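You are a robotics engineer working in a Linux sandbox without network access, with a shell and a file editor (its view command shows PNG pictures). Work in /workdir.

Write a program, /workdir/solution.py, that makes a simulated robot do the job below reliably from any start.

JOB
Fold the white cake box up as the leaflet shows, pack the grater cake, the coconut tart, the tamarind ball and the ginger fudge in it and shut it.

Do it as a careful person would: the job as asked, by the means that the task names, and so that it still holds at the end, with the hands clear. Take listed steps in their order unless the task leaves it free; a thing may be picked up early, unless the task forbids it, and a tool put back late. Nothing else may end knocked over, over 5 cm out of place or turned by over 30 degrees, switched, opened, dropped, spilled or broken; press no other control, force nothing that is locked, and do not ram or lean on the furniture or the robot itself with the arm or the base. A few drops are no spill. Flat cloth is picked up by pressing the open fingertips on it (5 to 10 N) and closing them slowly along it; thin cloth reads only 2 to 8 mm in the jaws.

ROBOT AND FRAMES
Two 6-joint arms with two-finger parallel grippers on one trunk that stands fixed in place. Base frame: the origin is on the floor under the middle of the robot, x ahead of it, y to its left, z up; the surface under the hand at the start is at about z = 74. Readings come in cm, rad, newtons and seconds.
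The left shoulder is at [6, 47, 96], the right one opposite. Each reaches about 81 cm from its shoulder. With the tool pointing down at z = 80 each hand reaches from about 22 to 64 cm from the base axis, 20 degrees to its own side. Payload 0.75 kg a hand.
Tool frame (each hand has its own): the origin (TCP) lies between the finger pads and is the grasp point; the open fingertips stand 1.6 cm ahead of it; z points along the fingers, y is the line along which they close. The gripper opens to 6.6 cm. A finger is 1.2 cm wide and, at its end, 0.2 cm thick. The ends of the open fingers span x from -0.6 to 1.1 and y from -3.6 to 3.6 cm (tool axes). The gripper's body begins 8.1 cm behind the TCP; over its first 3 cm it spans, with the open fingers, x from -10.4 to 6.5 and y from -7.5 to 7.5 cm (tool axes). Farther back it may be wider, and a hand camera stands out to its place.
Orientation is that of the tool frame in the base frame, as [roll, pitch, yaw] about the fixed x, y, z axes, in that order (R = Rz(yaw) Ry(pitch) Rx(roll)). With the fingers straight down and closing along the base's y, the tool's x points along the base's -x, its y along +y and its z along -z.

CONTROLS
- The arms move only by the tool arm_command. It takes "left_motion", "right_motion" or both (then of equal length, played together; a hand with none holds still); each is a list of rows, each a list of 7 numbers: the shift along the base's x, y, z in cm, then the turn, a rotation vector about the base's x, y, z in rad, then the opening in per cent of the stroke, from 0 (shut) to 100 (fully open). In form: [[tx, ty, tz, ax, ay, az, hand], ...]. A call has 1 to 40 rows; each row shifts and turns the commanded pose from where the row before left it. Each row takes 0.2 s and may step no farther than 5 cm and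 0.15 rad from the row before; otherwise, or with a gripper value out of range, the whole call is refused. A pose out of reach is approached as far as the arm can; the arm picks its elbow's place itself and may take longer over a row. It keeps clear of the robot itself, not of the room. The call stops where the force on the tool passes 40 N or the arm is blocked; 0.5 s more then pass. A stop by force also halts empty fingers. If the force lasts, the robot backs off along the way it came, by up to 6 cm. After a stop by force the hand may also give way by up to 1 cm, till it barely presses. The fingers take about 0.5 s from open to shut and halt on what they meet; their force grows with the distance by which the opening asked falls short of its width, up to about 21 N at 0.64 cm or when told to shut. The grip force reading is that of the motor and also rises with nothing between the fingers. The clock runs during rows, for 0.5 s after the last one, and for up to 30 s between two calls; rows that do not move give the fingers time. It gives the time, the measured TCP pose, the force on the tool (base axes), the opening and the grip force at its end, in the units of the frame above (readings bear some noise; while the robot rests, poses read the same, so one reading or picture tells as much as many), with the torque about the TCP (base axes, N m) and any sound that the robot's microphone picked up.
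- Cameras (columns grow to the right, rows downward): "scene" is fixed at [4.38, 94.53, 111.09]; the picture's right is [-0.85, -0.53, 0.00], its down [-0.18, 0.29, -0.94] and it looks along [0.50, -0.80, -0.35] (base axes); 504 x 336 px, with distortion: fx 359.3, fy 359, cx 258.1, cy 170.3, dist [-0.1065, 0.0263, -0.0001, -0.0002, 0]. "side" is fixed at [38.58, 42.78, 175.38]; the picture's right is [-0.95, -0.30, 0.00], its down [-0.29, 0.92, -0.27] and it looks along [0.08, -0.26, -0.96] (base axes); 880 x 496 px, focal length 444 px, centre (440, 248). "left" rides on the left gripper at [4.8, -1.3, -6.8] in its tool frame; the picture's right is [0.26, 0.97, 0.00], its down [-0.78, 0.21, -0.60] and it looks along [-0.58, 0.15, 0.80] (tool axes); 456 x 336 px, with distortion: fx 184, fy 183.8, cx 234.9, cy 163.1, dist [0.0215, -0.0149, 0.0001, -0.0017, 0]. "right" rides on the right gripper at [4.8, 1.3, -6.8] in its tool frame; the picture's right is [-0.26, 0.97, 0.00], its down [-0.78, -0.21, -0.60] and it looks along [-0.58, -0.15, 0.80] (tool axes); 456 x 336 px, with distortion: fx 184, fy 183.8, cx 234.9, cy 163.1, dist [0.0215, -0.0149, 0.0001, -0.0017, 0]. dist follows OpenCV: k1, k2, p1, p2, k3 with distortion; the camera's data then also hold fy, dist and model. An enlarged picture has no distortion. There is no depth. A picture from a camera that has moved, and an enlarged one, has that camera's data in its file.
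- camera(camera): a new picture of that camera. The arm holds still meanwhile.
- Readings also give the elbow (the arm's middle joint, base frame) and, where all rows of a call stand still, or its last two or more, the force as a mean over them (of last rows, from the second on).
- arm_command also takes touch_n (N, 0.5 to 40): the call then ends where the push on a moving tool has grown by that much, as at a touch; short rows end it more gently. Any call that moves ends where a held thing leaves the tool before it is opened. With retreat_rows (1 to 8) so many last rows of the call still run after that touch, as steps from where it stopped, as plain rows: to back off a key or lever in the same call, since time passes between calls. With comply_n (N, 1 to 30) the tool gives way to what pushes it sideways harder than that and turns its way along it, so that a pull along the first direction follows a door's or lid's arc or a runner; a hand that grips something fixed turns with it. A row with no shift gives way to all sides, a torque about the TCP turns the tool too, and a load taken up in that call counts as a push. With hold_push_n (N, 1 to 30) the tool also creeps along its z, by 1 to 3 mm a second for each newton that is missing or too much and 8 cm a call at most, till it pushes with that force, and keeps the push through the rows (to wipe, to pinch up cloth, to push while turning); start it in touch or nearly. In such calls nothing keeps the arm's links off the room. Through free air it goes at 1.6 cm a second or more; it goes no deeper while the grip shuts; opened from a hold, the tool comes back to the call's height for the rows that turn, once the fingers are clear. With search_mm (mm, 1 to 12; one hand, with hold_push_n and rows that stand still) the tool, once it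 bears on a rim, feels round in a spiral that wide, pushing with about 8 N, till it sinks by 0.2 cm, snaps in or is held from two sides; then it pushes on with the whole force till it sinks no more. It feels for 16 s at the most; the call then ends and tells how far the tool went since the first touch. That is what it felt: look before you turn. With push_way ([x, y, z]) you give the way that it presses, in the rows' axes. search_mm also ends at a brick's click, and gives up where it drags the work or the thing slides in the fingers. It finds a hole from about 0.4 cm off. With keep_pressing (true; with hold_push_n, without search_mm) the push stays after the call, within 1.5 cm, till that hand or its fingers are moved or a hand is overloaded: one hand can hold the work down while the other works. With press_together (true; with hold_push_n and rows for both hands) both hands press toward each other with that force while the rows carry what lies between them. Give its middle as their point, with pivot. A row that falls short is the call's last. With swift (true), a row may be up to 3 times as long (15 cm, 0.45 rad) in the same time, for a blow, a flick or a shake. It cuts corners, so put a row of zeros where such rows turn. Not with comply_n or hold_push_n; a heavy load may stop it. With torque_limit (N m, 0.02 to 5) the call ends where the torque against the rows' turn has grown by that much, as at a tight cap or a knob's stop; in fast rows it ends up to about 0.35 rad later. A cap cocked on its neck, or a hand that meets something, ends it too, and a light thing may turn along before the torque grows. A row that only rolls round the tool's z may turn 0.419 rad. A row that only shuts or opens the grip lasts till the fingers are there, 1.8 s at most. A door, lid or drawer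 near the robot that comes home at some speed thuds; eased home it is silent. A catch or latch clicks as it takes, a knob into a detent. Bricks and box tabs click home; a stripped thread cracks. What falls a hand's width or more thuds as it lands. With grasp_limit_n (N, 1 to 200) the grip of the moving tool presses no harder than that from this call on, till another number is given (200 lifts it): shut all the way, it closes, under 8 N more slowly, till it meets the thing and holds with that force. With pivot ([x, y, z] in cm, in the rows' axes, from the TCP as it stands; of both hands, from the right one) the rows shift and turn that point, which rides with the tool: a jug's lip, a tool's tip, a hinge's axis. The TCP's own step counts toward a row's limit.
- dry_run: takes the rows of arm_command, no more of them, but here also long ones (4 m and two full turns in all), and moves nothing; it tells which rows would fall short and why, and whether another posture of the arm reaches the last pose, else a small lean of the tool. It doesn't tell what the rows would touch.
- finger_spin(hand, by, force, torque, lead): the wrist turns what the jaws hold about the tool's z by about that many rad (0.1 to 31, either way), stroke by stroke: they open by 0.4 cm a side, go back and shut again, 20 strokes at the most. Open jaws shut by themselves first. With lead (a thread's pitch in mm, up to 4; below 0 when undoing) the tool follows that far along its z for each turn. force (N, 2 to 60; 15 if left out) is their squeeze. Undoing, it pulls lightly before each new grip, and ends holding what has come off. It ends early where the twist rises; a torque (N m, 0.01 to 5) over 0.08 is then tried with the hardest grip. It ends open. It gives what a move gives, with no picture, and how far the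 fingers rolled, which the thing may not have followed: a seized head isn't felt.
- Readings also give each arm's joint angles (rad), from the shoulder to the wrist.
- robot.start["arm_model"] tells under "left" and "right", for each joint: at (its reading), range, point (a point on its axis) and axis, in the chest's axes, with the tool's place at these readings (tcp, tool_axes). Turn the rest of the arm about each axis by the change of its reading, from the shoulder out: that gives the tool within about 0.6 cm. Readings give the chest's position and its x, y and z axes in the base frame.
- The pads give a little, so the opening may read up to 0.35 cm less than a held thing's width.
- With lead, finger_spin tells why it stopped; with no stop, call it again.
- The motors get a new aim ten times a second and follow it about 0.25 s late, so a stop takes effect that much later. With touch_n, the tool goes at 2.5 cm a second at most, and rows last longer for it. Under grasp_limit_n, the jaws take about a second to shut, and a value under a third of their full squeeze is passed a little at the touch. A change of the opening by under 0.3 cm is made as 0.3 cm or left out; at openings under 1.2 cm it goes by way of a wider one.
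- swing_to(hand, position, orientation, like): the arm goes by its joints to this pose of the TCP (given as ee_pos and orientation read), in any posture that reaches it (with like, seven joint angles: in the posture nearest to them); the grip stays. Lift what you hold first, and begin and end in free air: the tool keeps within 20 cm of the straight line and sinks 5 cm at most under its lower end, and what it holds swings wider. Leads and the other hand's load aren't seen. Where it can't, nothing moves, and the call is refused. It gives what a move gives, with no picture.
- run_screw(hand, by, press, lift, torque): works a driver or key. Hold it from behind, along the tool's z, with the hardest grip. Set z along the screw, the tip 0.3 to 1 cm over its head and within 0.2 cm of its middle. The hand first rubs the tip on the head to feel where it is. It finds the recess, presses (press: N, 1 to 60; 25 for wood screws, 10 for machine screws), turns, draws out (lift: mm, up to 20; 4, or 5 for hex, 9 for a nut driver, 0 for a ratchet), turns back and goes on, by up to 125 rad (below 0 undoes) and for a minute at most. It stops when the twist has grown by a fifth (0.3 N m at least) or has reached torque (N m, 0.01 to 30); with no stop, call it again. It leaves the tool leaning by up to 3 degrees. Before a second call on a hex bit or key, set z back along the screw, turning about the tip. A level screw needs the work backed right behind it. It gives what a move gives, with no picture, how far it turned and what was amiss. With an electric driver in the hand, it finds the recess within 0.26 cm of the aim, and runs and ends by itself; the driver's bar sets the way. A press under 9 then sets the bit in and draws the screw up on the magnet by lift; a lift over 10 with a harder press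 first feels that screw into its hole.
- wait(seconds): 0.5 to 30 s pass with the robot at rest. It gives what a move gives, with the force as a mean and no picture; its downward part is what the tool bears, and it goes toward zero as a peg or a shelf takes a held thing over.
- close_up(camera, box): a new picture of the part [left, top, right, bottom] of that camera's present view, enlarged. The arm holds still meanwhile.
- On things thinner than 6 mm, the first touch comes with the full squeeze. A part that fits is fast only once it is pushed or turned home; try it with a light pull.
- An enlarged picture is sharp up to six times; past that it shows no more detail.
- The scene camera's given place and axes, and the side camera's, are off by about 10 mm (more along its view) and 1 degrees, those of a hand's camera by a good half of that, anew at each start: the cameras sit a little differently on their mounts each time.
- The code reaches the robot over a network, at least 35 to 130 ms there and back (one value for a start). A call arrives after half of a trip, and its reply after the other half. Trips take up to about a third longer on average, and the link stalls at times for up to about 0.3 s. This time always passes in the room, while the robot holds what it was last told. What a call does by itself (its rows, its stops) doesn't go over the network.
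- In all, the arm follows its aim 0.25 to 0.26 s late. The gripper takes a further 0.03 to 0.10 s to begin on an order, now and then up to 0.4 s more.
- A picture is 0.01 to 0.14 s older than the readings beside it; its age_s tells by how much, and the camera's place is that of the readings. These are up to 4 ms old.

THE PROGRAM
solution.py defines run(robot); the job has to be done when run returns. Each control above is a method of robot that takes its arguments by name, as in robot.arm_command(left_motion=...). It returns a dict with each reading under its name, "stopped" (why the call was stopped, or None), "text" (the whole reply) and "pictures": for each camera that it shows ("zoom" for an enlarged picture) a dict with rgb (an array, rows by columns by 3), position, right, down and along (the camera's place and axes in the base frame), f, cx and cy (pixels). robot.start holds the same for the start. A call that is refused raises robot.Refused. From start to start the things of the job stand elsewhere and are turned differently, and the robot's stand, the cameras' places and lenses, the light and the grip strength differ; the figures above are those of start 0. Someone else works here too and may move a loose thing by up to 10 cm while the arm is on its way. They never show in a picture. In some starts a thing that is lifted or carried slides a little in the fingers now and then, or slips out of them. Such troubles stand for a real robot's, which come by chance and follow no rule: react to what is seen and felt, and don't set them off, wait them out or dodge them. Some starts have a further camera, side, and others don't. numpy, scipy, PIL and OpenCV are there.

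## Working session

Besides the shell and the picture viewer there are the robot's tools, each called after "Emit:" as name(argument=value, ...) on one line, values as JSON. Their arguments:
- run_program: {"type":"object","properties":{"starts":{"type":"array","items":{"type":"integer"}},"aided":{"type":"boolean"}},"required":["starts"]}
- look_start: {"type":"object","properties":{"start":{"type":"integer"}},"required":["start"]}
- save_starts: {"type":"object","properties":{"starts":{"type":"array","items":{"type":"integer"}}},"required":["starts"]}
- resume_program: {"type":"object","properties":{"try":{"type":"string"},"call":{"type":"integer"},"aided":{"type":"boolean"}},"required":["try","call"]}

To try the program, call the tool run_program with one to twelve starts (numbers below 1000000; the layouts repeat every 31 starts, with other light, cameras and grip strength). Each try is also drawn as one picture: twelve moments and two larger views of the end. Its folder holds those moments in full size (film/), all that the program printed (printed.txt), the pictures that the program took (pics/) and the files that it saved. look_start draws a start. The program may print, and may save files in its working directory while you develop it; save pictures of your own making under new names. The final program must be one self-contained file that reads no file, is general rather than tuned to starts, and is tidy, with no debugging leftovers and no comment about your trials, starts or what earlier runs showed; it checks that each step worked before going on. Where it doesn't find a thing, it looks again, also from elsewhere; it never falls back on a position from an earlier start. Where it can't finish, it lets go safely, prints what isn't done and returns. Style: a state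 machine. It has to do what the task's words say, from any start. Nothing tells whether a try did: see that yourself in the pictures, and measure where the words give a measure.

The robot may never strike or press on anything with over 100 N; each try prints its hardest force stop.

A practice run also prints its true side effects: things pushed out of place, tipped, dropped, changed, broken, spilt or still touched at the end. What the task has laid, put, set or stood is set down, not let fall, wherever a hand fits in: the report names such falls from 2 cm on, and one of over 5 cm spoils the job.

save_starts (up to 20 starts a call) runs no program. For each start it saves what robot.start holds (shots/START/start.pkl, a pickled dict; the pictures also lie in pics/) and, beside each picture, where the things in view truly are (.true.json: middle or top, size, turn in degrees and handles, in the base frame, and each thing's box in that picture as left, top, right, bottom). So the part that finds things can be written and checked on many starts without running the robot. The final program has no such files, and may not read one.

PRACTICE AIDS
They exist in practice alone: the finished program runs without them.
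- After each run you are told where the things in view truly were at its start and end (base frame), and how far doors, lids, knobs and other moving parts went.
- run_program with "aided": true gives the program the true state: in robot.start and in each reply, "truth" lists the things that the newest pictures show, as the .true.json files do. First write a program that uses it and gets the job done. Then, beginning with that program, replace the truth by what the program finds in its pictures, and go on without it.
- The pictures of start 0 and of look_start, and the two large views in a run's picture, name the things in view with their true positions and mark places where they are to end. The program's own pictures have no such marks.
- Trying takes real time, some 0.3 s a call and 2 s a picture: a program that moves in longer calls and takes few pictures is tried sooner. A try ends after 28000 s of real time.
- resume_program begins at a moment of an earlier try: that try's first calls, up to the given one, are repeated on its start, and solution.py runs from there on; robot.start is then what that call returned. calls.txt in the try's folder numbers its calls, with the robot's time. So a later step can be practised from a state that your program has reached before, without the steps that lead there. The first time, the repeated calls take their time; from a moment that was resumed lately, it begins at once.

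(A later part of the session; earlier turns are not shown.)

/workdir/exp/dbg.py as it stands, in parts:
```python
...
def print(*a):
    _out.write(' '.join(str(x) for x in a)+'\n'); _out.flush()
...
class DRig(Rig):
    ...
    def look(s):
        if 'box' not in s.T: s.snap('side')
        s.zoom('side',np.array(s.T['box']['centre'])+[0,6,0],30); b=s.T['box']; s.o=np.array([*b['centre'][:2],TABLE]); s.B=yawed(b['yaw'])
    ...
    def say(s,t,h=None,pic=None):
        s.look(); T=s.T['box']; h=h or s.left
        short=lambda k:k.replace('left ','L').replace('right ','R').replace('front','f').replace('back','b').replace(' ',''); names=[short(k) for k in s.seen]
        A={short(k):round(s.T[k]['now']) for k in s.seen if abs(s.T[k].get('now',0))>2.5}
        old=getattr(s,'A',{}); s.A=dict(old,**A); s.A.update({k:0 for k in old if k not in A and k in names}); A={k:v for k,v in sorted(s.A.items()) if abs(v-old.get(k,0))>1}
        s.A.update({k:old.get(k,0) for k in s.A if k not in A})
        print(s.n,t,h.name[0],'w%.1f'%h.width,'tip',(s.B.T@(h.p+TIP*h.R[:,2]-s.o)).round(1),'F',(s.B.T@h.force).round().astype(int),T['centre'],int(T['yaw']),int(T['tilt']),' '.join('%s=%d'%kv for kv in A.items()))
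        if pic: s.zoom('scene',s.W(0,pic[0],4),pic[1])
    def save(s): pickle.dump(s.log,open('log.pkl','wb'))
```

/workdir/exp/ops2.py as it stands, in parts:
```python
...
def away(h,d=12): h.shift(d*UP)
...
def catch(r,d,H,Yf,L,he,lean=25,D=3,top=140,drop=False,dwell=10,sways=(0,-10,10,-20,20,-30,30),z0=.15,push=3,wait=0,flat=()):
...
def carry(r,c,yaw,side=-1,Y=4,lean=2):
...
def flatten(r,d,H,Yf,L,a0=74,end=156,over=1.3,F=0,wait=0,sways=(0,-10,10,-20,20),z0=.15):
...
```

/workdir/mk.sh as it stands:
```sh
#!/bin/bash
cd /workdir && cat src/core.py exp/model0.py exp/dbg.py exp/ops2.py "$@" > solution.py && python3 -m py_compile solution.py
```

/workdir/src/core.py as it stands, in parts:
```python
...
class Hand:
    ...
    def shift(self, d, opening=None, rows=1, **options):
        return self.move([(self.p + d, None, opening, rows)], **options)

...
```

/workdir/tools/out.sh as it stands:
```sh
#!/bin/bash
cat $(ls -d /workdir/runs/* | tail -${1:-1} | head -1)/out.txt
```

View /workdir/view/a.png

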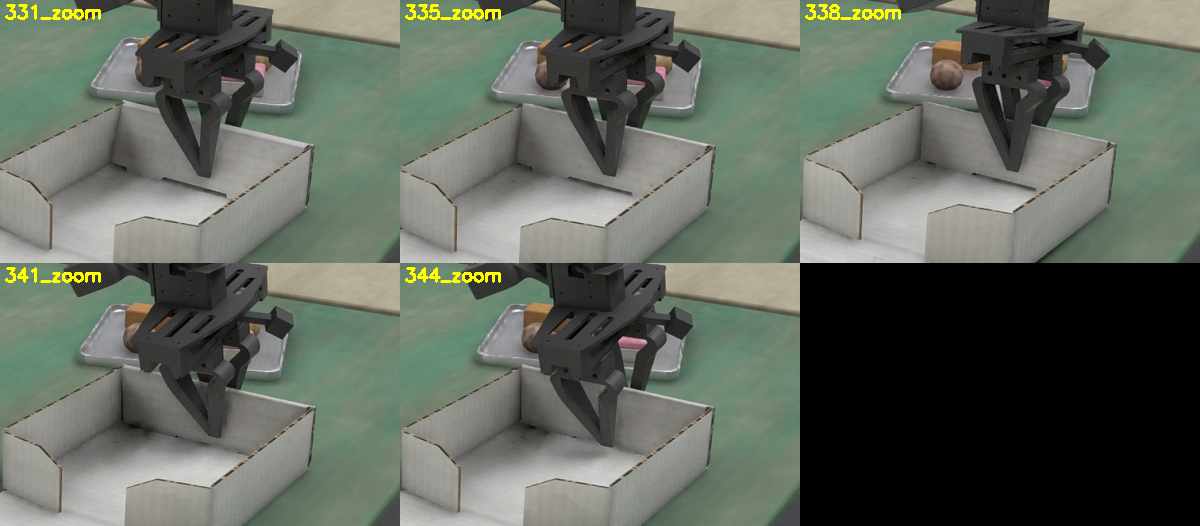

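```bash
cd /workdir && python3 -c "
import pickle
L=pickle.load(open('runs/082_start0/log.pkl','rb'))
for r in L:
    if 'click' in r.get('text',''): print({k:v for k,v in r.items() if k not in('truth',)})
"
```

```text
{'stopped': None, 'text': "time_s: 544.2\nleft_ee_pos: [37.44, 11.85, 76.76]\nleft_orientation: [-2.972, -0.007, 3.042]\nleft_ft_force: [9.9, -8.1, 1.3]\nleft_wrist_torque: [1.18, 0.28, -0.26]\nleft_width: 1.16\nleft_grasp_force: 21.1\nleft_joint angles: [0.784, 0.642, 0.0, 1.66, 0.201, 0.747, 0.543]\nleft_elbow: [22.09, 31.0, 116.51]\nright_ee_pos: [32.03, -14.98, 96.13]\nright_orientation: [3.126, -0.005, -3.14]\nright_ft_force: [1.3, 2.2, 1.7]\nright_wrist_torque: [-0.05, -0.01, -0.01]\nright_width: 6.49\nright_grasp_force: 0.0\nright_joint angles: [0.883, 0.213, 0.0, 1.627, 0.014, 1.293, 0.876]\nright_elbow: [13.71, -37.59, 124.1]\nleft joints allow a turn about the tool's z of: [3.491, -2.443]\nchest position: [0.01, -0.01, 95.98]\nchest axes: [[1.0, 0.0, 0.0001], [0.0, 1.0, 0.0], [-0.0001, 0.0, 1.0]]\nheard: click, click", 'time_s': 544.2, 'left_ee_pos': [37.44, 11.85, 76.76], 'left_orientation': [-2.972, -0.007, 3.042], 'left_ft_force': [9.9, -8.1, 1.3], 'left_wrist_torque': [1.18, 0.28, -0.26], 'left_width': 1.16, 'left_grasp_force': 21.1, 'left_joint angles': [0.784, 0.642, 0.0, 1.66, 0.201, 0.747, 0.543], 'left_elbow': [22.09, 31.0, 116.51], 'right_ee_pos': [32.03, -14.98, 96.13], 'right_orientation': [3.126, -0.005, -3.14], 'right_ft_force': [1.3, 2.2, 1.7], 'right_wrist_torque': [-0.05, -0.01, -0.01], 'right_width': 6.49, 'right_grasp_force': 0.0, 'right_joint angles': [0.883, 0.213, 0.0, 1.627, 0.014, 1.293, 0.876], 'right_elbow': [13.71, -37.59, 124.1], "left joints allow a turn about the tool's z of": [3.491, -2.443], 'chest position': [0.01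, -0.01, 95.98], 'chest axes': [[1.0, 0.0, 0.0001], [0.0, 1.0, 0.0], [-0.0001, 0.0, 1.0]], 'heard': 'click, click'}
```

```bash
cd /workdir && cat > exp/e56.py <<'EOF'
def run(robot):
    r=DRig(robot); r.look(); h=r.left; h.opening=4; h.shift(-8*h.R[:,2])
    carry(r,(39.5,17),-16,Y=0); away(h,4); r.say('start')
    he=lambda Y:(Y-13.59)*np.sin(np.radians(r.T['lid']['now']))+.15
    catch(r,180,7.66,-24.5,4.1,he(24.5),D=2.3); away(h,5); r.say('')
    catch(r,0,7.66,24.5,4.1,he(24.5),D=2.3); away(h,5); r.say('')
    catch(r,270,29.86,0,3.97,he(33.8),D=2.2); away(h,5); r.say('')
    flatten(r,270,29.86,0,3.97,a0=72,end=172,F=10,over=1.)
    r.say('end',pic=(20,18))
    r.save()
EOF
./mk.sh exp/e56.py
```

```text
(no output)
```

Emit:
resume_program(try="082_start0", call=298, aided=true)

```text
start 0: the program ran to its end; ended at 634 s after 68 calls; force stops 0; side effects: none; picture: runs/083_start0/film.png
truly, at the start (base frame, cm): white cake box middle [41.0, 19.8, 74.1], turned 17.0 degrees; grater cake middle [45.0, -8.2, 75.5], turned -69.0 degrees; white cake box inside top [41.0, 19.9, 74.3], turned 17.0 degrees; coconut tart middle [47.3, -15.9, 75.4], turned -73.0 degrees; tamarind ball middle [53.0, -5.7, 75.7], turned -73.0 degrees; ginger fudge middle [55.4, -13.4, 75.4], turned 7.0 degrees; white cake box left side middle [30.9, 16.7, 74.1], turned to 0.0 degrees (shut 90.0, open 0.0); white cake box left front ear middle [34.1, 5.9, 74.1], turned to -0.0 degrees (shut 90.0, open 0.0); white cake box front wall middle [44.2, 9.1, 74.1], turned to -0.0 degrees (shut 90.0, open 0.0); white cake box wall top middle [45.0, 6.4, 74.1], turned to -0.0 degrees (shut 90.0, open 0.0); white cake box left back ear middle [27.7, 27.3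, 74.1], turned to 0.0 degrees (shut 90.0, open 0.0); cooling tray middle [50.2, -10.8, 74.6], turned -73.0 degrees; white cake box inner wall middle [45.8, 3.8, 74.1], turned to 0.0 degrees (shut 90.0, open 0.0); white cake box back wall middle [37.9, 30.4, 74.1], turned to -0.0 degrees (shut 90.0, open 0.0); white cake box right side middle [51.2, 22.8, 74.1], turned to 0.0 degrees (shut 90.0, open 0.0); white cake box right front ear middle [54.4, 12.0, 74.1], turned to -0.0 degrees (shut 90.0, open 0.0)
truly, at the end (base frame, cm): white cake box middle [48.4, 14.8, 74.2], turned 7.0 degrees; grater cake middle [45.0, -9.0, 75.5], turned -70.0 degrees; white cake box inside top [48.3, 14.9, 74.4], turned 7.0 degrees; coconut tart middle [47.3, -15.9, 75.4], turned -73.0 degrees; tamarind ball middle [53.0, -5.7, 75.7], turned -73.0 degrees; ginger fudge middle [55.4, -13.4, 75.4], turned 7.0 degrees; white cake box lid flap middle [44.5, 44.5, 78.2], turned to 75.2 degrees (shut 90.0, open 0.0); white cake box lid middle [45.6, 36.2, 75.2], turned to 8.5 degrees (shut 90.0, open 0.0); white cake box right lid wing middle [53.7, 37.4, 77.0], turned to 75.3 degrees (shut 90.0, open 0.0); white cake box left lid wing middle [36.1, 35.3, 75.6], turned to 12.3 degrees (shut 90.0, open 0.0); white cake box back wall middle [47.0, 25.8, 74.2], turned to -1.6 degrees (shut 90.0, open 0.0); white cake box left back ear middle [41.8, 22.9, 76.7], turned to 76.3 degrees (shut 90.0, open 0.0); white cake box right back ear middle [52.7, 24.3, 76.7], turned to 78.2 degrees (shut 90.0, open 0.0); cooling tray middle [50.2, -10.8, 74.6], turned -73.0 degrees; leaflet middle [74.0, 35.0, 87.3], turned -99.0 degrees; white cake box left side middle [40.3, 13.7, 76.7], turned to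 89.6 degrees (shut 90.0, open 0.0)
truly, parts that move: white cake box left side turns from 90 (shut) to 0 (open) degrees: 0 at the start, 0 to 90 on the way, 89.6 at the end; white cake box left front ear turns from 90 (shut) to 0 (open) degrees: -0 at the start, -0 to 89.6 on the way, 89.6 at the end; white cake box front wall turns from 90 (shut) to 0 (open) degrees: -0 at the start, -0 to 90.5 on the way, 89.5 at the end; white cake box wall top turns from 90 (shut) to 0 (open) degrees: -0 at the start, -0 to 96.8 on the way, 80 at the end; white cake box left back ear turns from 90 (shut) to 0 (open) degrees: 0 at the start, 0 to 76.7 on the way, 76.3 at the end; white cake box inner wall turns from 90 (shut) to 0 (open) degrees: 0 at the start, 0 to 104.8 on the way, 99 at the end; white cake box back wall turns from 90 (shut) to 0 (open) degrees: -0 at the start, -2.8 to 0.2 on the way, -1.6 at the end; white cake box right side turns from 90 (shut) to 0 (open) degrees: 0 at the start, 0 to 90 on the way, 89.7 at the end
```

```bash
cd /workdir && tools/out.sh; tail -1 $(ls -d runs/* | tail -1)/calls.txt | cut -c1-150
```

```text
   carry 0 0.25
10 carried l w3.0 tip [-8.1  0.1  8.7] F [-2  2 -7] [39.6, 17.6, 74.2] -11 0 Lbear=77 Lside=90 Rbear=78 Rside=90 fwall=90 innerwall=99 lid=12 walltop=80
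12 start l w3.0 tip [-8.1  0.1 12.7] F [-1  0 -6] [39.6, 17.6, 74.2] -11 0 
   plan (-20, -20, 1) 0.11 [ 0.3  1.1  0.7 -0.3  1.8 -1.6]
16 ready [3.7 0.1 0.7] l w6.6 tip [ 8.4 24.4  2.1] F [21 -2 -6] [39.6, 17.6, 74.2] -11 0 
18 shut [ 1.1 -0.1  1.7] l w0.8 tip [ 9.8 24.7  1.8] F [ 1 -1  4] [38.6, 17.5, 74.5] -10 0 Rlidwing=42 bwall=-3 lid=3
20 rolled [-0.9  0.1  1.9] l w0.3 tip [ 6.1 22.9  1.8] F [ 1 -1  7] [43.9, 17.6, 74.5] -2 0 Rlidwing=137
24 free l w3.5 tip [ 7.2 21.8  6. ] F [10 -3 -5] [43.7, 16.6, 74.2] 4 0 Rlidwing=76 bwall=0 lid=8
26  l w3.5 tip [ 7.4 21.7 11. ] F [-2  2 -7] [43.7, 16.6, 74.2] 4 0 
   plan (20, 20, 0) 0.14 [ 0.7  0.1  2.6 -1.   0.7  0.1]
30 ready [ 3.7 -0.   0.5] l w6.6 tip [-8.4 24.5  1.9] F [-6  2  6] [43.7, 16.6, 74.2] 4 0 
32 shut [ 1.1 -0.   1.7] l w0.9 tip [-10.   24.4   1.9] F [-1  1  0] [44.5, 16.4, 74.4] 2 1 Llidwing=28 bwall=-3 lid=0
  ! 33 stopped in row 7 (left hand): the held thing left the tool; the commanded pose is now the measured one
34 rolled [0.1 0.2 1.3] l w0.0 tip [-11.   25.1   1.3] F [ 9 -3 -5] [47.0, 16.4, 74.2] 4 0 Llidwing=12 bwall=0
38 free l w3.5 tip [-9.3 22.7  7.8] F [-1  1 -7] [47.0, 16.5, 74.2] 4 1 lid=6
40  l w3.5 tip [-9.2 22.6 12.8] F [-2  2 -6] [47.0, 16.5, 74.2] 4 1 
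   plan (0, 0, 1) 0.25 [-0.3  0.4  1.9  0.5  1.  -0.6]
47 ready [3.5 0.1 0.6] l w6.6 tip [ 0.1 30.6  2. ] F [ 2  0 -6] [47.0, 16.3, 74.2] 4 0 
49 shut [1.3 0.2 1.9] l w0.8 tip [-0.3 32.3  2.1] F [-3 -2  0] [47.6, 15.0, 74.2] 4 0 lidflap=29
51 rolled [-1.1  0.2  2.3] l w0.2 tip [ 1.1 27.3  2.2] F [-11   6   9] [46.9, 17.9, 74.5] 6 1 lid=3 lidflap=140
55 free l w3.4 tip [ 0.2 28.4  7.4] F [-2  1 -7] [47.6, 16.3, 74.2] 6 0 lid=6 lidflap=76
57  l w3.4 tip [ 0.4 28.3 12.5] F [-2  0 -6] [47.6, 16.3, 74.2] 6 0 
   plan (0, 0) 0.25 [ 0.1  0.4  1.9 -0.2  0.9 -2.8]
63 flat [-3.   0.3  0.4] l w3.1 tip [ 0.4 28.8  0.3] F [-12   4  12] [48.4, 12.8, 74.3] 7 0 Lfear=90 lid=0 lidflap=80
65 free l w3.9 tip [-0.2 31.5  6. ] F [-2  0 -6] [48.4, 14.8, 74.2] 7 0 lid=8 lidflap=75
66 end l w3.9 tip [-0.2 31.5  6. ] F [-2  0 -6] [48.4, 14.8, 74.2] 7 0 
366 634.3 s close_up
```

```bash
cd /workdir; ls; cat src/core.py; cat exp/model0.py; cat exp/dbg.py
```

```text
__pycache__
exp
mk.sh
pics
runs
shots
solution.py
src
start0
tools
view
import numpy as np
import cv2
from scipy.spatial.transform import Rotation

TABLE = 74.0
UP = np.array([0., 0., 1.])
STROKE = 6.6
TIP = 1.6
FLIP = np.diag([-1., -1., 1.])


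# ---------------------------------------------------------------- geometry

def unit(v):
    v = np.asarray(v, float)
    return v / np.linalg.norm(v)


def spin(v):
    """Rotation matrix of a rotation vector."""
    return cv2.Rodrigues(np.asarray(v, float))[0]


def rotvec(R):
    return Rotation.from_matrix(R).as_rotvec()


def yawed(degrees):
    return spin([0, 0, np.radians(degrees)])


def frame(z, y):
    """Tool axes with the fingers along z that close along y."""
    z = unit(z)
    y = unit(y - z * (z @ y))
    return np.array([np.cross(y, z), y, z]).T


# ---------------------------------------------------------------- arms

class Kinematics:
    """Closed-form model of one arm, used to choose postures that keep off the joints' ends."""
    JOINTS = [0, 1, 3, 4, 5, 6]
    FRICTION = np.array([.003, .0175, .009, .004, .005, .004])
    HULL = np.array([[0, 7.5, -8.1], [0, -7.5, -8.1], [0, 7.5, -11], [0, -7.5, -11], [-10.4, 2, -8.1],
                     [-10.4, -2, -8.1], [6.5, 2.5, -6.5], [6.5, -2.5, -6.5], [0, 0, -20]])

    def __init__(self, model, chest):
        self.at = np.array(model['at'])[self.JOINTS]
        self.low, self.high = np.array(model['range'])[self.JOINTS].T
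        self.axes = np.array([unit(a) for a in np.array(model['axis'])[self.JOINTS]])
        self.points = np.array(model['point'])[self.JOINTS] + chest
        self.shoulder, elbow, wrist = self.points[[1, 2, 4]]
        u, _, v = np.linalg.svd(np.array(model['tool_axes']).T)
        self.tool = u @ v
        self.offset = self.tool.T @ (np.array(model['tcp']) + chest - wrist)
        self.upper, self.fore = np.linalg.norm(elbow - self.shoulder), np.linalg.norm(wrist - elbow)
        self.zero = self.arm_angles(wrist)
        self.wrist_axes = frame(self.axes[3], self.axes[4])
        self.straight = self.tool.T @ spin(self.axes[4] * self.at[4]) @ self.wrist_axes

    def arm_angles(self, wrist):
        d = wrist - self.shoulder
        n, a, b = np.linalg.norm(d), self.upper, self.fore
        lift = np.arccos(np.clip((a * a + n * n - b * b) / (2 * a * n), -1, 1))
        bend = np.arccos(np.clip((a * a + b * b - n * n) / (2 * a * b), -1, 1))
        return np.array([np.arctan2(d[1], d[0]) * self.axes[0, 2], -np.arcsin(d[2] / n) - lift, -bend])

    def orientation(self, q):
        R = np.eye(3)
        for axis, angle in zip(self.axes, q - self.at):
            R = R @ spin(axis * angle)
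        return R @ self.tool

    def lag(self, q, p, sense):
        """Shift and turn by which friction keeps the tool at p behind its command when the joints move so."""
        R, origin, shift, turn = np.eye(3), np.zeros(3), np.zeros(3), np.zeros(3)
        joints = []
        for axis, point, angle in zip(self.axes, self.points, q - self.at):
            joints.append((R @ axis, R @ point + origin))
            R = R @ spin(axis * angle)
            origin = joints[-1][1] - R @ point
        friction = self.FRICTION * [1, np.linalg.norm((joints[4][1] - self.shoulder)[:2]) / 45, 1, 1, 1, 1]
        for (axis, point), angle in zip(joints, friction * sense):
            shift, turn = shift + angle * np.cross(axis, p - point), turn + angle * axis
        return shift, turn

    def postures(self, p, R, near):
        """Both wrist solutions for a pose, the one nearer to the joints `near` first."""
        d = self.arm_angles(p - R @ self.offset) - self.zero
        A = spin(self.axes[0] * d[0]) @ spin(self.axes[1] * d[1]) @ spin(self.axes[2] * d[2])
        M = self.wrist_axes.T @ A.T @ R @ self.straight
        a, b, c = np.arctan2(M[1, 2], M[0, 2]), np.arccos(np.clip(M[2, 2], -1, 1)), np.arctan2(M[2, 1], -M[2, 0])
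        found = []
        for w in ((a, b, c), (a + np.pi, -b, c + np.pi)):
            q = np.r_[self.at[:3] + d, self.at[3] + w[0], w[1], self.at[5] + w[2]]
            q[[3, 5]] += 2 * np.pi * np.round((near - q)[[3, 5]] / (2 * np.pi))
            found.append(q)
        return sorted(found, key=lambda q: np.abs(q - near).sum())

    def margin(self, q, p, R):
        """Room (about rad) to the joints' ends, the wrist's dead point, the table and the robot's stand."""
        hull = p + self.HULL @ R.T
        stretch = self.upper + self.fore - np.linalg.norm(p - R @ self.offset - self.shoulder)
        stand = np.maximum(hull[:, 0] - 19, hull[:, 2] - 86).min()
        return min((q - self.low).min(), (self.high - q).min(), stretch / 3, abs(q[4]) - .12,
                   (hull[:, 2].min() - TABLE) / 8, stand / 8)

    def follow(self, q, way):
        """Joints at the end of straight moves through the poses, and the least margin on the way."""
        worst = np.inf
        for (p, R, *_), (P, Q, *_) in zip([way[0]] + way[:-1], way):
            turn = rotvec(Q @ R.T)
            n = int(max(np.linalg.norm(P - p) / 5, np.linalg.norm(turn) / .2)) + 1
            for k in range(1, n + 1):
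                pose = p + (P - p) * k / n, spin(turn * k / n) @ R
                q = self.postures(*pose, q)[0]
                worst = min(worst, self.margin(q, *pose))
        return q, worst

    def best(self, ways):
        """Of {key: (way, cost)}, the one with most room: (score, key, first joints)."""
        found = []
        for key, (way, cost) in ways.items():
            q = max(self.postures(*way[0][:2], np.zeros(6)), key=lambda q: q[4])
            found.append((min(self.follow(q, way)[1], .25) - cost, key, q))
        return max(found, key=lambda f: f[0])


class Hand:
    """One arm: its readings, the opening last asked of it and the way in which each joint last moved."""

    def __init__(self, rig, name, start):
        self.rig, self.name = rig, name
        self.kin = Kinematics(start['arm_model'][name], np.array(start['chest position']))
        self.opening, self.sense = min(STROKE, self.width), np.zeros(6)

    p = property(lambda self: np.array(self.rig.now[self.name + '_ee_pos'], float))
    R = property(lambda self: Rotation.from_euler('xyz', self.rig.now[self.name + '_orientation']).as_matrix())
    q = property(lambda self: np.array(self.rig.now[self.name + '_joint angles'])[Kinematics.JOINTS])
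    tip = property(lambda self: self.p + TIP * self.R[:, 2])
    width = property(lambda self: self.rig.now[self.name + '_width'])
    force = property(lambda self: np.array(self.rig.now[self.name + '_ft_force']))

    def poses(self, way, step):
        """Short steps from here through waypoints (position, orientation, opening[, least rows]); None keeps a value."""
        p, R, w = self.p, self.R, self.opening
        yield p, R, w
        for P, Q, W, *least in way:
            P, Q, W = (p if P is None else P), (R if Q is None else Q), (w if W is None else W)
            turn = rotvec(Q @ R.T)
            n = int(max(np.ceil(np.linalg.norm(P - p) / step), np.ceil(np.linalg.norm(turn) / .13), 1, *least))
            for k in np.arange(1, n + 1) / n:
                yield p + (P - p) * k, spin(turn * k) @ R, w + (W - w) * k
            p, R, w = P, Q, W

    def rows(self, way, step):
        """Rows for a way, each ahead of the wanted pose by what the joints' friction takes."""
        rows, q, last = [], self.q, None
        for p, R, w in self.poses(way, step):
            q, before = self.kin.postures(p, R, q)[0], q
            if last:
                self.sense = np.clip(self.sense + (q - before) / .0015, -1, 1)
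            shift, turn = self.kin.lag(q, p, self.sense)
            aim = p + shift, spin(turn) @ R
            if last:
                shift, turn = aim[0] - last[0], rotvec(aim[1] @ last[1].T)
                n = int(max(np.linalg.norm(shift) / 4.9, np.linalg.norm(turn) / .149)) + 1
                rows += [[float(x) for x in (*shift / n, *turn / n, np.clip(w / STROKE * 100, 0, 100))]] * n
            last, self.opening = aim, w
        return rows

    def move(self, way, **options):
        return self.rig.move({self: way}, **options)

    def shift(self, d, opening=None, rows=1, **options):
        return self.move([(self.p + d, None, opening, rows)], **options)

    def grip(self, opening, rows=4, **options):
        return self.move([(None, None, opening, rows)], **options)

    def press(self, force, rows=8, way=-UP, **options):
        return self.move([(None, None, None, rows)], hold_push_n=force, push_way=[float(x) for x in way], **options)

    def reach(self, p, R, opening=None, within=.2):
        """Go to a pose through free air, and trim till the reading agrees."""
        for _ in range(3):
            if np.linalg.norm(p - self.p) < within and np.linalg.norm(rotvec(R @ self.R.T)) < within / 6:
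                break
            if not self.move([(p, R, opening, 2)]):
                return False
        return True

    def fly(self, p, R, opening, q, height):
        """Rise to a height over the table, cross to above p with the wrist turning toward the joints q, and sink."""
        start, q0 = self.p, self.q
        a, b = (np.r_[x[:2], max(x[2], TABLE + height)] for x in (start, p))
        n = int(np.abs(q - q0).max() / .5) + 1
        way = [(a, self.R, None)] if a[2] > start[2] + .5 else []
        way += [(a + (b - a) * k / n, self.kin.orientation(q0 + (q - q0) * k / n), opening) for k in range(1, n)]
        return self.move(way + [(b, R, opening), (p, R, opening)], step=3.5)


class Rig:
    """The robot with its latest readings."""

    def __init__(self, robot, start):
        self.robot, self.now = robot, dict(robot.start)
        self.left, self.right = Hand(self, 'left', start), Hand(self, 'right', start)

    def call(self, control, **arguments):
        reply = getattr(self.robot, control)(**arguments)
        self.now.update(reply)
        return reply

    def move(self, ways, step=2., **options):
        """Play the hands' ways together; False if the call was stopped or fell short."""
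        rows = {hand: hand.rows(way, step) for hand, way in ways.items()}
        before = {hand: hand.q for hand in ways}
        n = max(map(len, rows.values()))
        for own in rows.values():
            own += [[0.] * 6 + own[-1][6:]] * (n - len(own))
        for k in range(0, n, 40):
            reply = self.call('arm_command', **{h.name + '_motion': r[k:k + 40] for h, r in rows.items()}, **options)
            done = not reply['stopped'] and 'out of reach' not in reply['text']
            if not done:
                break
        if not done or 'hold_push_n' in options:
            for hand, q in before.items():
                hand.sense = np.clip(hand.sense + (hand.q - q) / .003, -1, 1) * done
        return done
MODEL={"arm_model": {"left": {"at": [0.90007, 0.27611, 0.0, 1.44339, 0.00209, 1.43501, 0.8985], "range": [[-3.05433, 3.05433], [-1.81514, 1.22173], [0.0, 0.0], [0.03491, 3.10669], [-3.05433, 3.05433], [-1.8326, 2.19911], [-3.05433, 3.05433]], "point": [[6.0, 47.0, -4.8], [6.0, 47.0, 0.0], [6.0, 47.0, 0.0], [14.64, 36.11, 27.24], [26.94, 20.61, 24.28], [33.09, 12.86, 22.8], [32.99, 12.96, 12.32]], "axis": [[0.0, 0.0, -1.0], [0.7834, 0.6216, 0.0], [0.0, 0.0, 0.0], [0.7834, 0.6216, 0.0], [-0.6147, 0.7747, 0.1481], [0.7832, 0.6218, -0.002], [0.0096, -0.0089, 0.9999]], "slides": [False, False, False, False, False, False, False], "tcp": [32.9, 13.04, 2.82], "tool_axes": [[-1.0, 0.0005, 0.0089], [0.0006, 1.0, 0.0089], [-0.0089, 0.0089, -0.9999]]}, "right": {"at": [0.92572, 0.39026, 0.0, 1.2617, 0.00017, 1.50098, 0.92363], "range": [[-3.05433, 3.05433], [-1.81514, 1.22173], [0.0, 0.0], [0.03491, 3.10669], [-3.05433, 3.05433], [-1.8326, 2.19911], [-3.05433, 3.05433]], "point": [[6.0, -47.0, -4.81], [6.0, -47.0, 0.0], [6.0, -47.0, 0.0], [16.17, -33.48, 25.48],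 [28.16, -17.55, 23.86], [34.15, -9.59, 23.05], [34.08, -9.68, 12.57]], "axis": [[0.0, 0.0, 1.0], [-0.799, 0.6013, 0.0], [0.0, 0.0, 0.0], [-0.799, 0.6013, 0.0], [0.5993, 0.7964, -0.081], [-0.799, 0.6013, 0.0002], [-0.007, -0.009, -0.9999]], "slides": [False, False, False, False, False, False, False], "tcp": [34.02, -9.77, 3.07], "tool_axes": [[-1.0, -0.0013, 0.0062], [-0.0014, 1.0, -0.0089], [-0.0062, -0.0089, -0.9999]]}}, "chest position": [0.01, -0.01, 95.98]}

import pickle
np.set_printoptions(precision=2,suppress=True,linewidth=200)
_out=open('out.txt','w')
def print(*a):
    _out.write(' '.join(str(x) for x in a)+'\n'); _out.flush()
def proj(c,P):
    q=np.asarray(P,float)-c['position']; z=q@c['along']; x=q@c['right']/z; y=q@c['down']/z
    return np.stack([c['f']*x+c['cx'],c.get('fy',c['f'])*y+c['cy']],-1)
class DRig(Rig):
    def __init__(s,robot):
        st=robot.start if 'arm_model' in robot.start else MODEL
        s.T={}; s.n=0; s.cams={}; s.log=[]; Rig.__init__(s,robot,st); s.note(robot.start)
    def note(s,r):
        s.seen=[]
        for t in r.get('truth',[]):
            n=t['name'].replace('white cake box','box').replace('box ',''); s.T[n]=t; s.seen.append(n)
        for c,p in r.get('pictures',{}).items():
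            if c!='zoom': s.cams[c]=p
        s.log.append({k:v for k,v in r.items() if k!='pictures'})
    def call(s,control,**a):
        r=Rig.call(s,control,**a); s.n+=1; s.note(r)
        if r.get('stopped'): print('  !',s.n,r['stopped'][:110])
        for l in r['text'].split('\n'):
            if 'out of reach' in l:
                print('  !',s.n,l[:5],l[55:170]); s.bad=getattr(s,'bad',0)+1
                if s.bad>4: raise RuntimeError('too many short rows')
            if 'sound' in l or 'click' in l: print('  !',s.n,l[:170])
        return r
    def snap(s,cam): return s.call('camera',camera=cam)['pictures'][cam]
    def zoom(s,cam,P,rad):
        if cam not in s.cams or cam in('left','right'): s.snap(cam)
        c=s.cams[cam]; u=proj(c,P); d=(np.array(P)-c['position'])@c['along']; k=rad*c['f']/d; H,W=c['rgb'].shape[:2]
        b=[u[0]-k*W/H,u[1]-k,u[0]+k*W/H,u[1]+k]
        b=[int(np.clip(b[0],0,W-9)),int(np.clip(b[1],0,H-9)),int(np.clip(b[2],8,W)),int(np.clip(b[3],8,H))]
        return s.call('close_up',camera=cam,box=b)['pictures']['zoom']
    def look(s):
        if 'box' not in s.T: s.snap('side')
        s.zoom('side',np.array(s.T['box']['centre'])+[0,6,0],30); b=s.T['box']; s.o=np.array([*b['centre'][:2],TABLE]); s.B=yawed(b['yaw'])
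    def W(s,*x): return s.o+s.B@np.array(x,float)
    def say(s,t,h=None,pic=None):
        s.look(); T=s.T['box']; h=h or s.left
        short=lambda k:k.replace('left ','L').replace('right ','R').replace('front','f').replace('back','b').replace(' ',''); names=[short(k) for k in s.seen]
        A={short(k):round(s.T[k]['now']) for k in s.seen if abs(s.T[k].get('now',0))>2.5}
        old=getattr(s,'A',{}); s.A=dict(old,**A); s.A.update({k:0 for k in old if k not in A and k in names}); A={k:v for k,v in sorted(s.A.items()) if abs(v-old.get(k,0))>1}
        s.A.update({k:old.get(k,0) for k in s.A if k not in A})
        print(s.n,t,h.name[0],'w%.1f'%h.width,'tip',(s.B.T@(h.p+TIP*h.R[:,2]-s.o)).round(1),'F',(s.B.T@h.force).round().astype(int),T['centre'],int(T['yaw']),int(T['tilt']),' '.join('%s=%d'%kv for kv in A.items()))
        if pic: s.zoom('scene',s.W(0,pic[0],4),pic[1])
    def save(s): pickle.dump(s.log,open('log.pkl','wb'))
```

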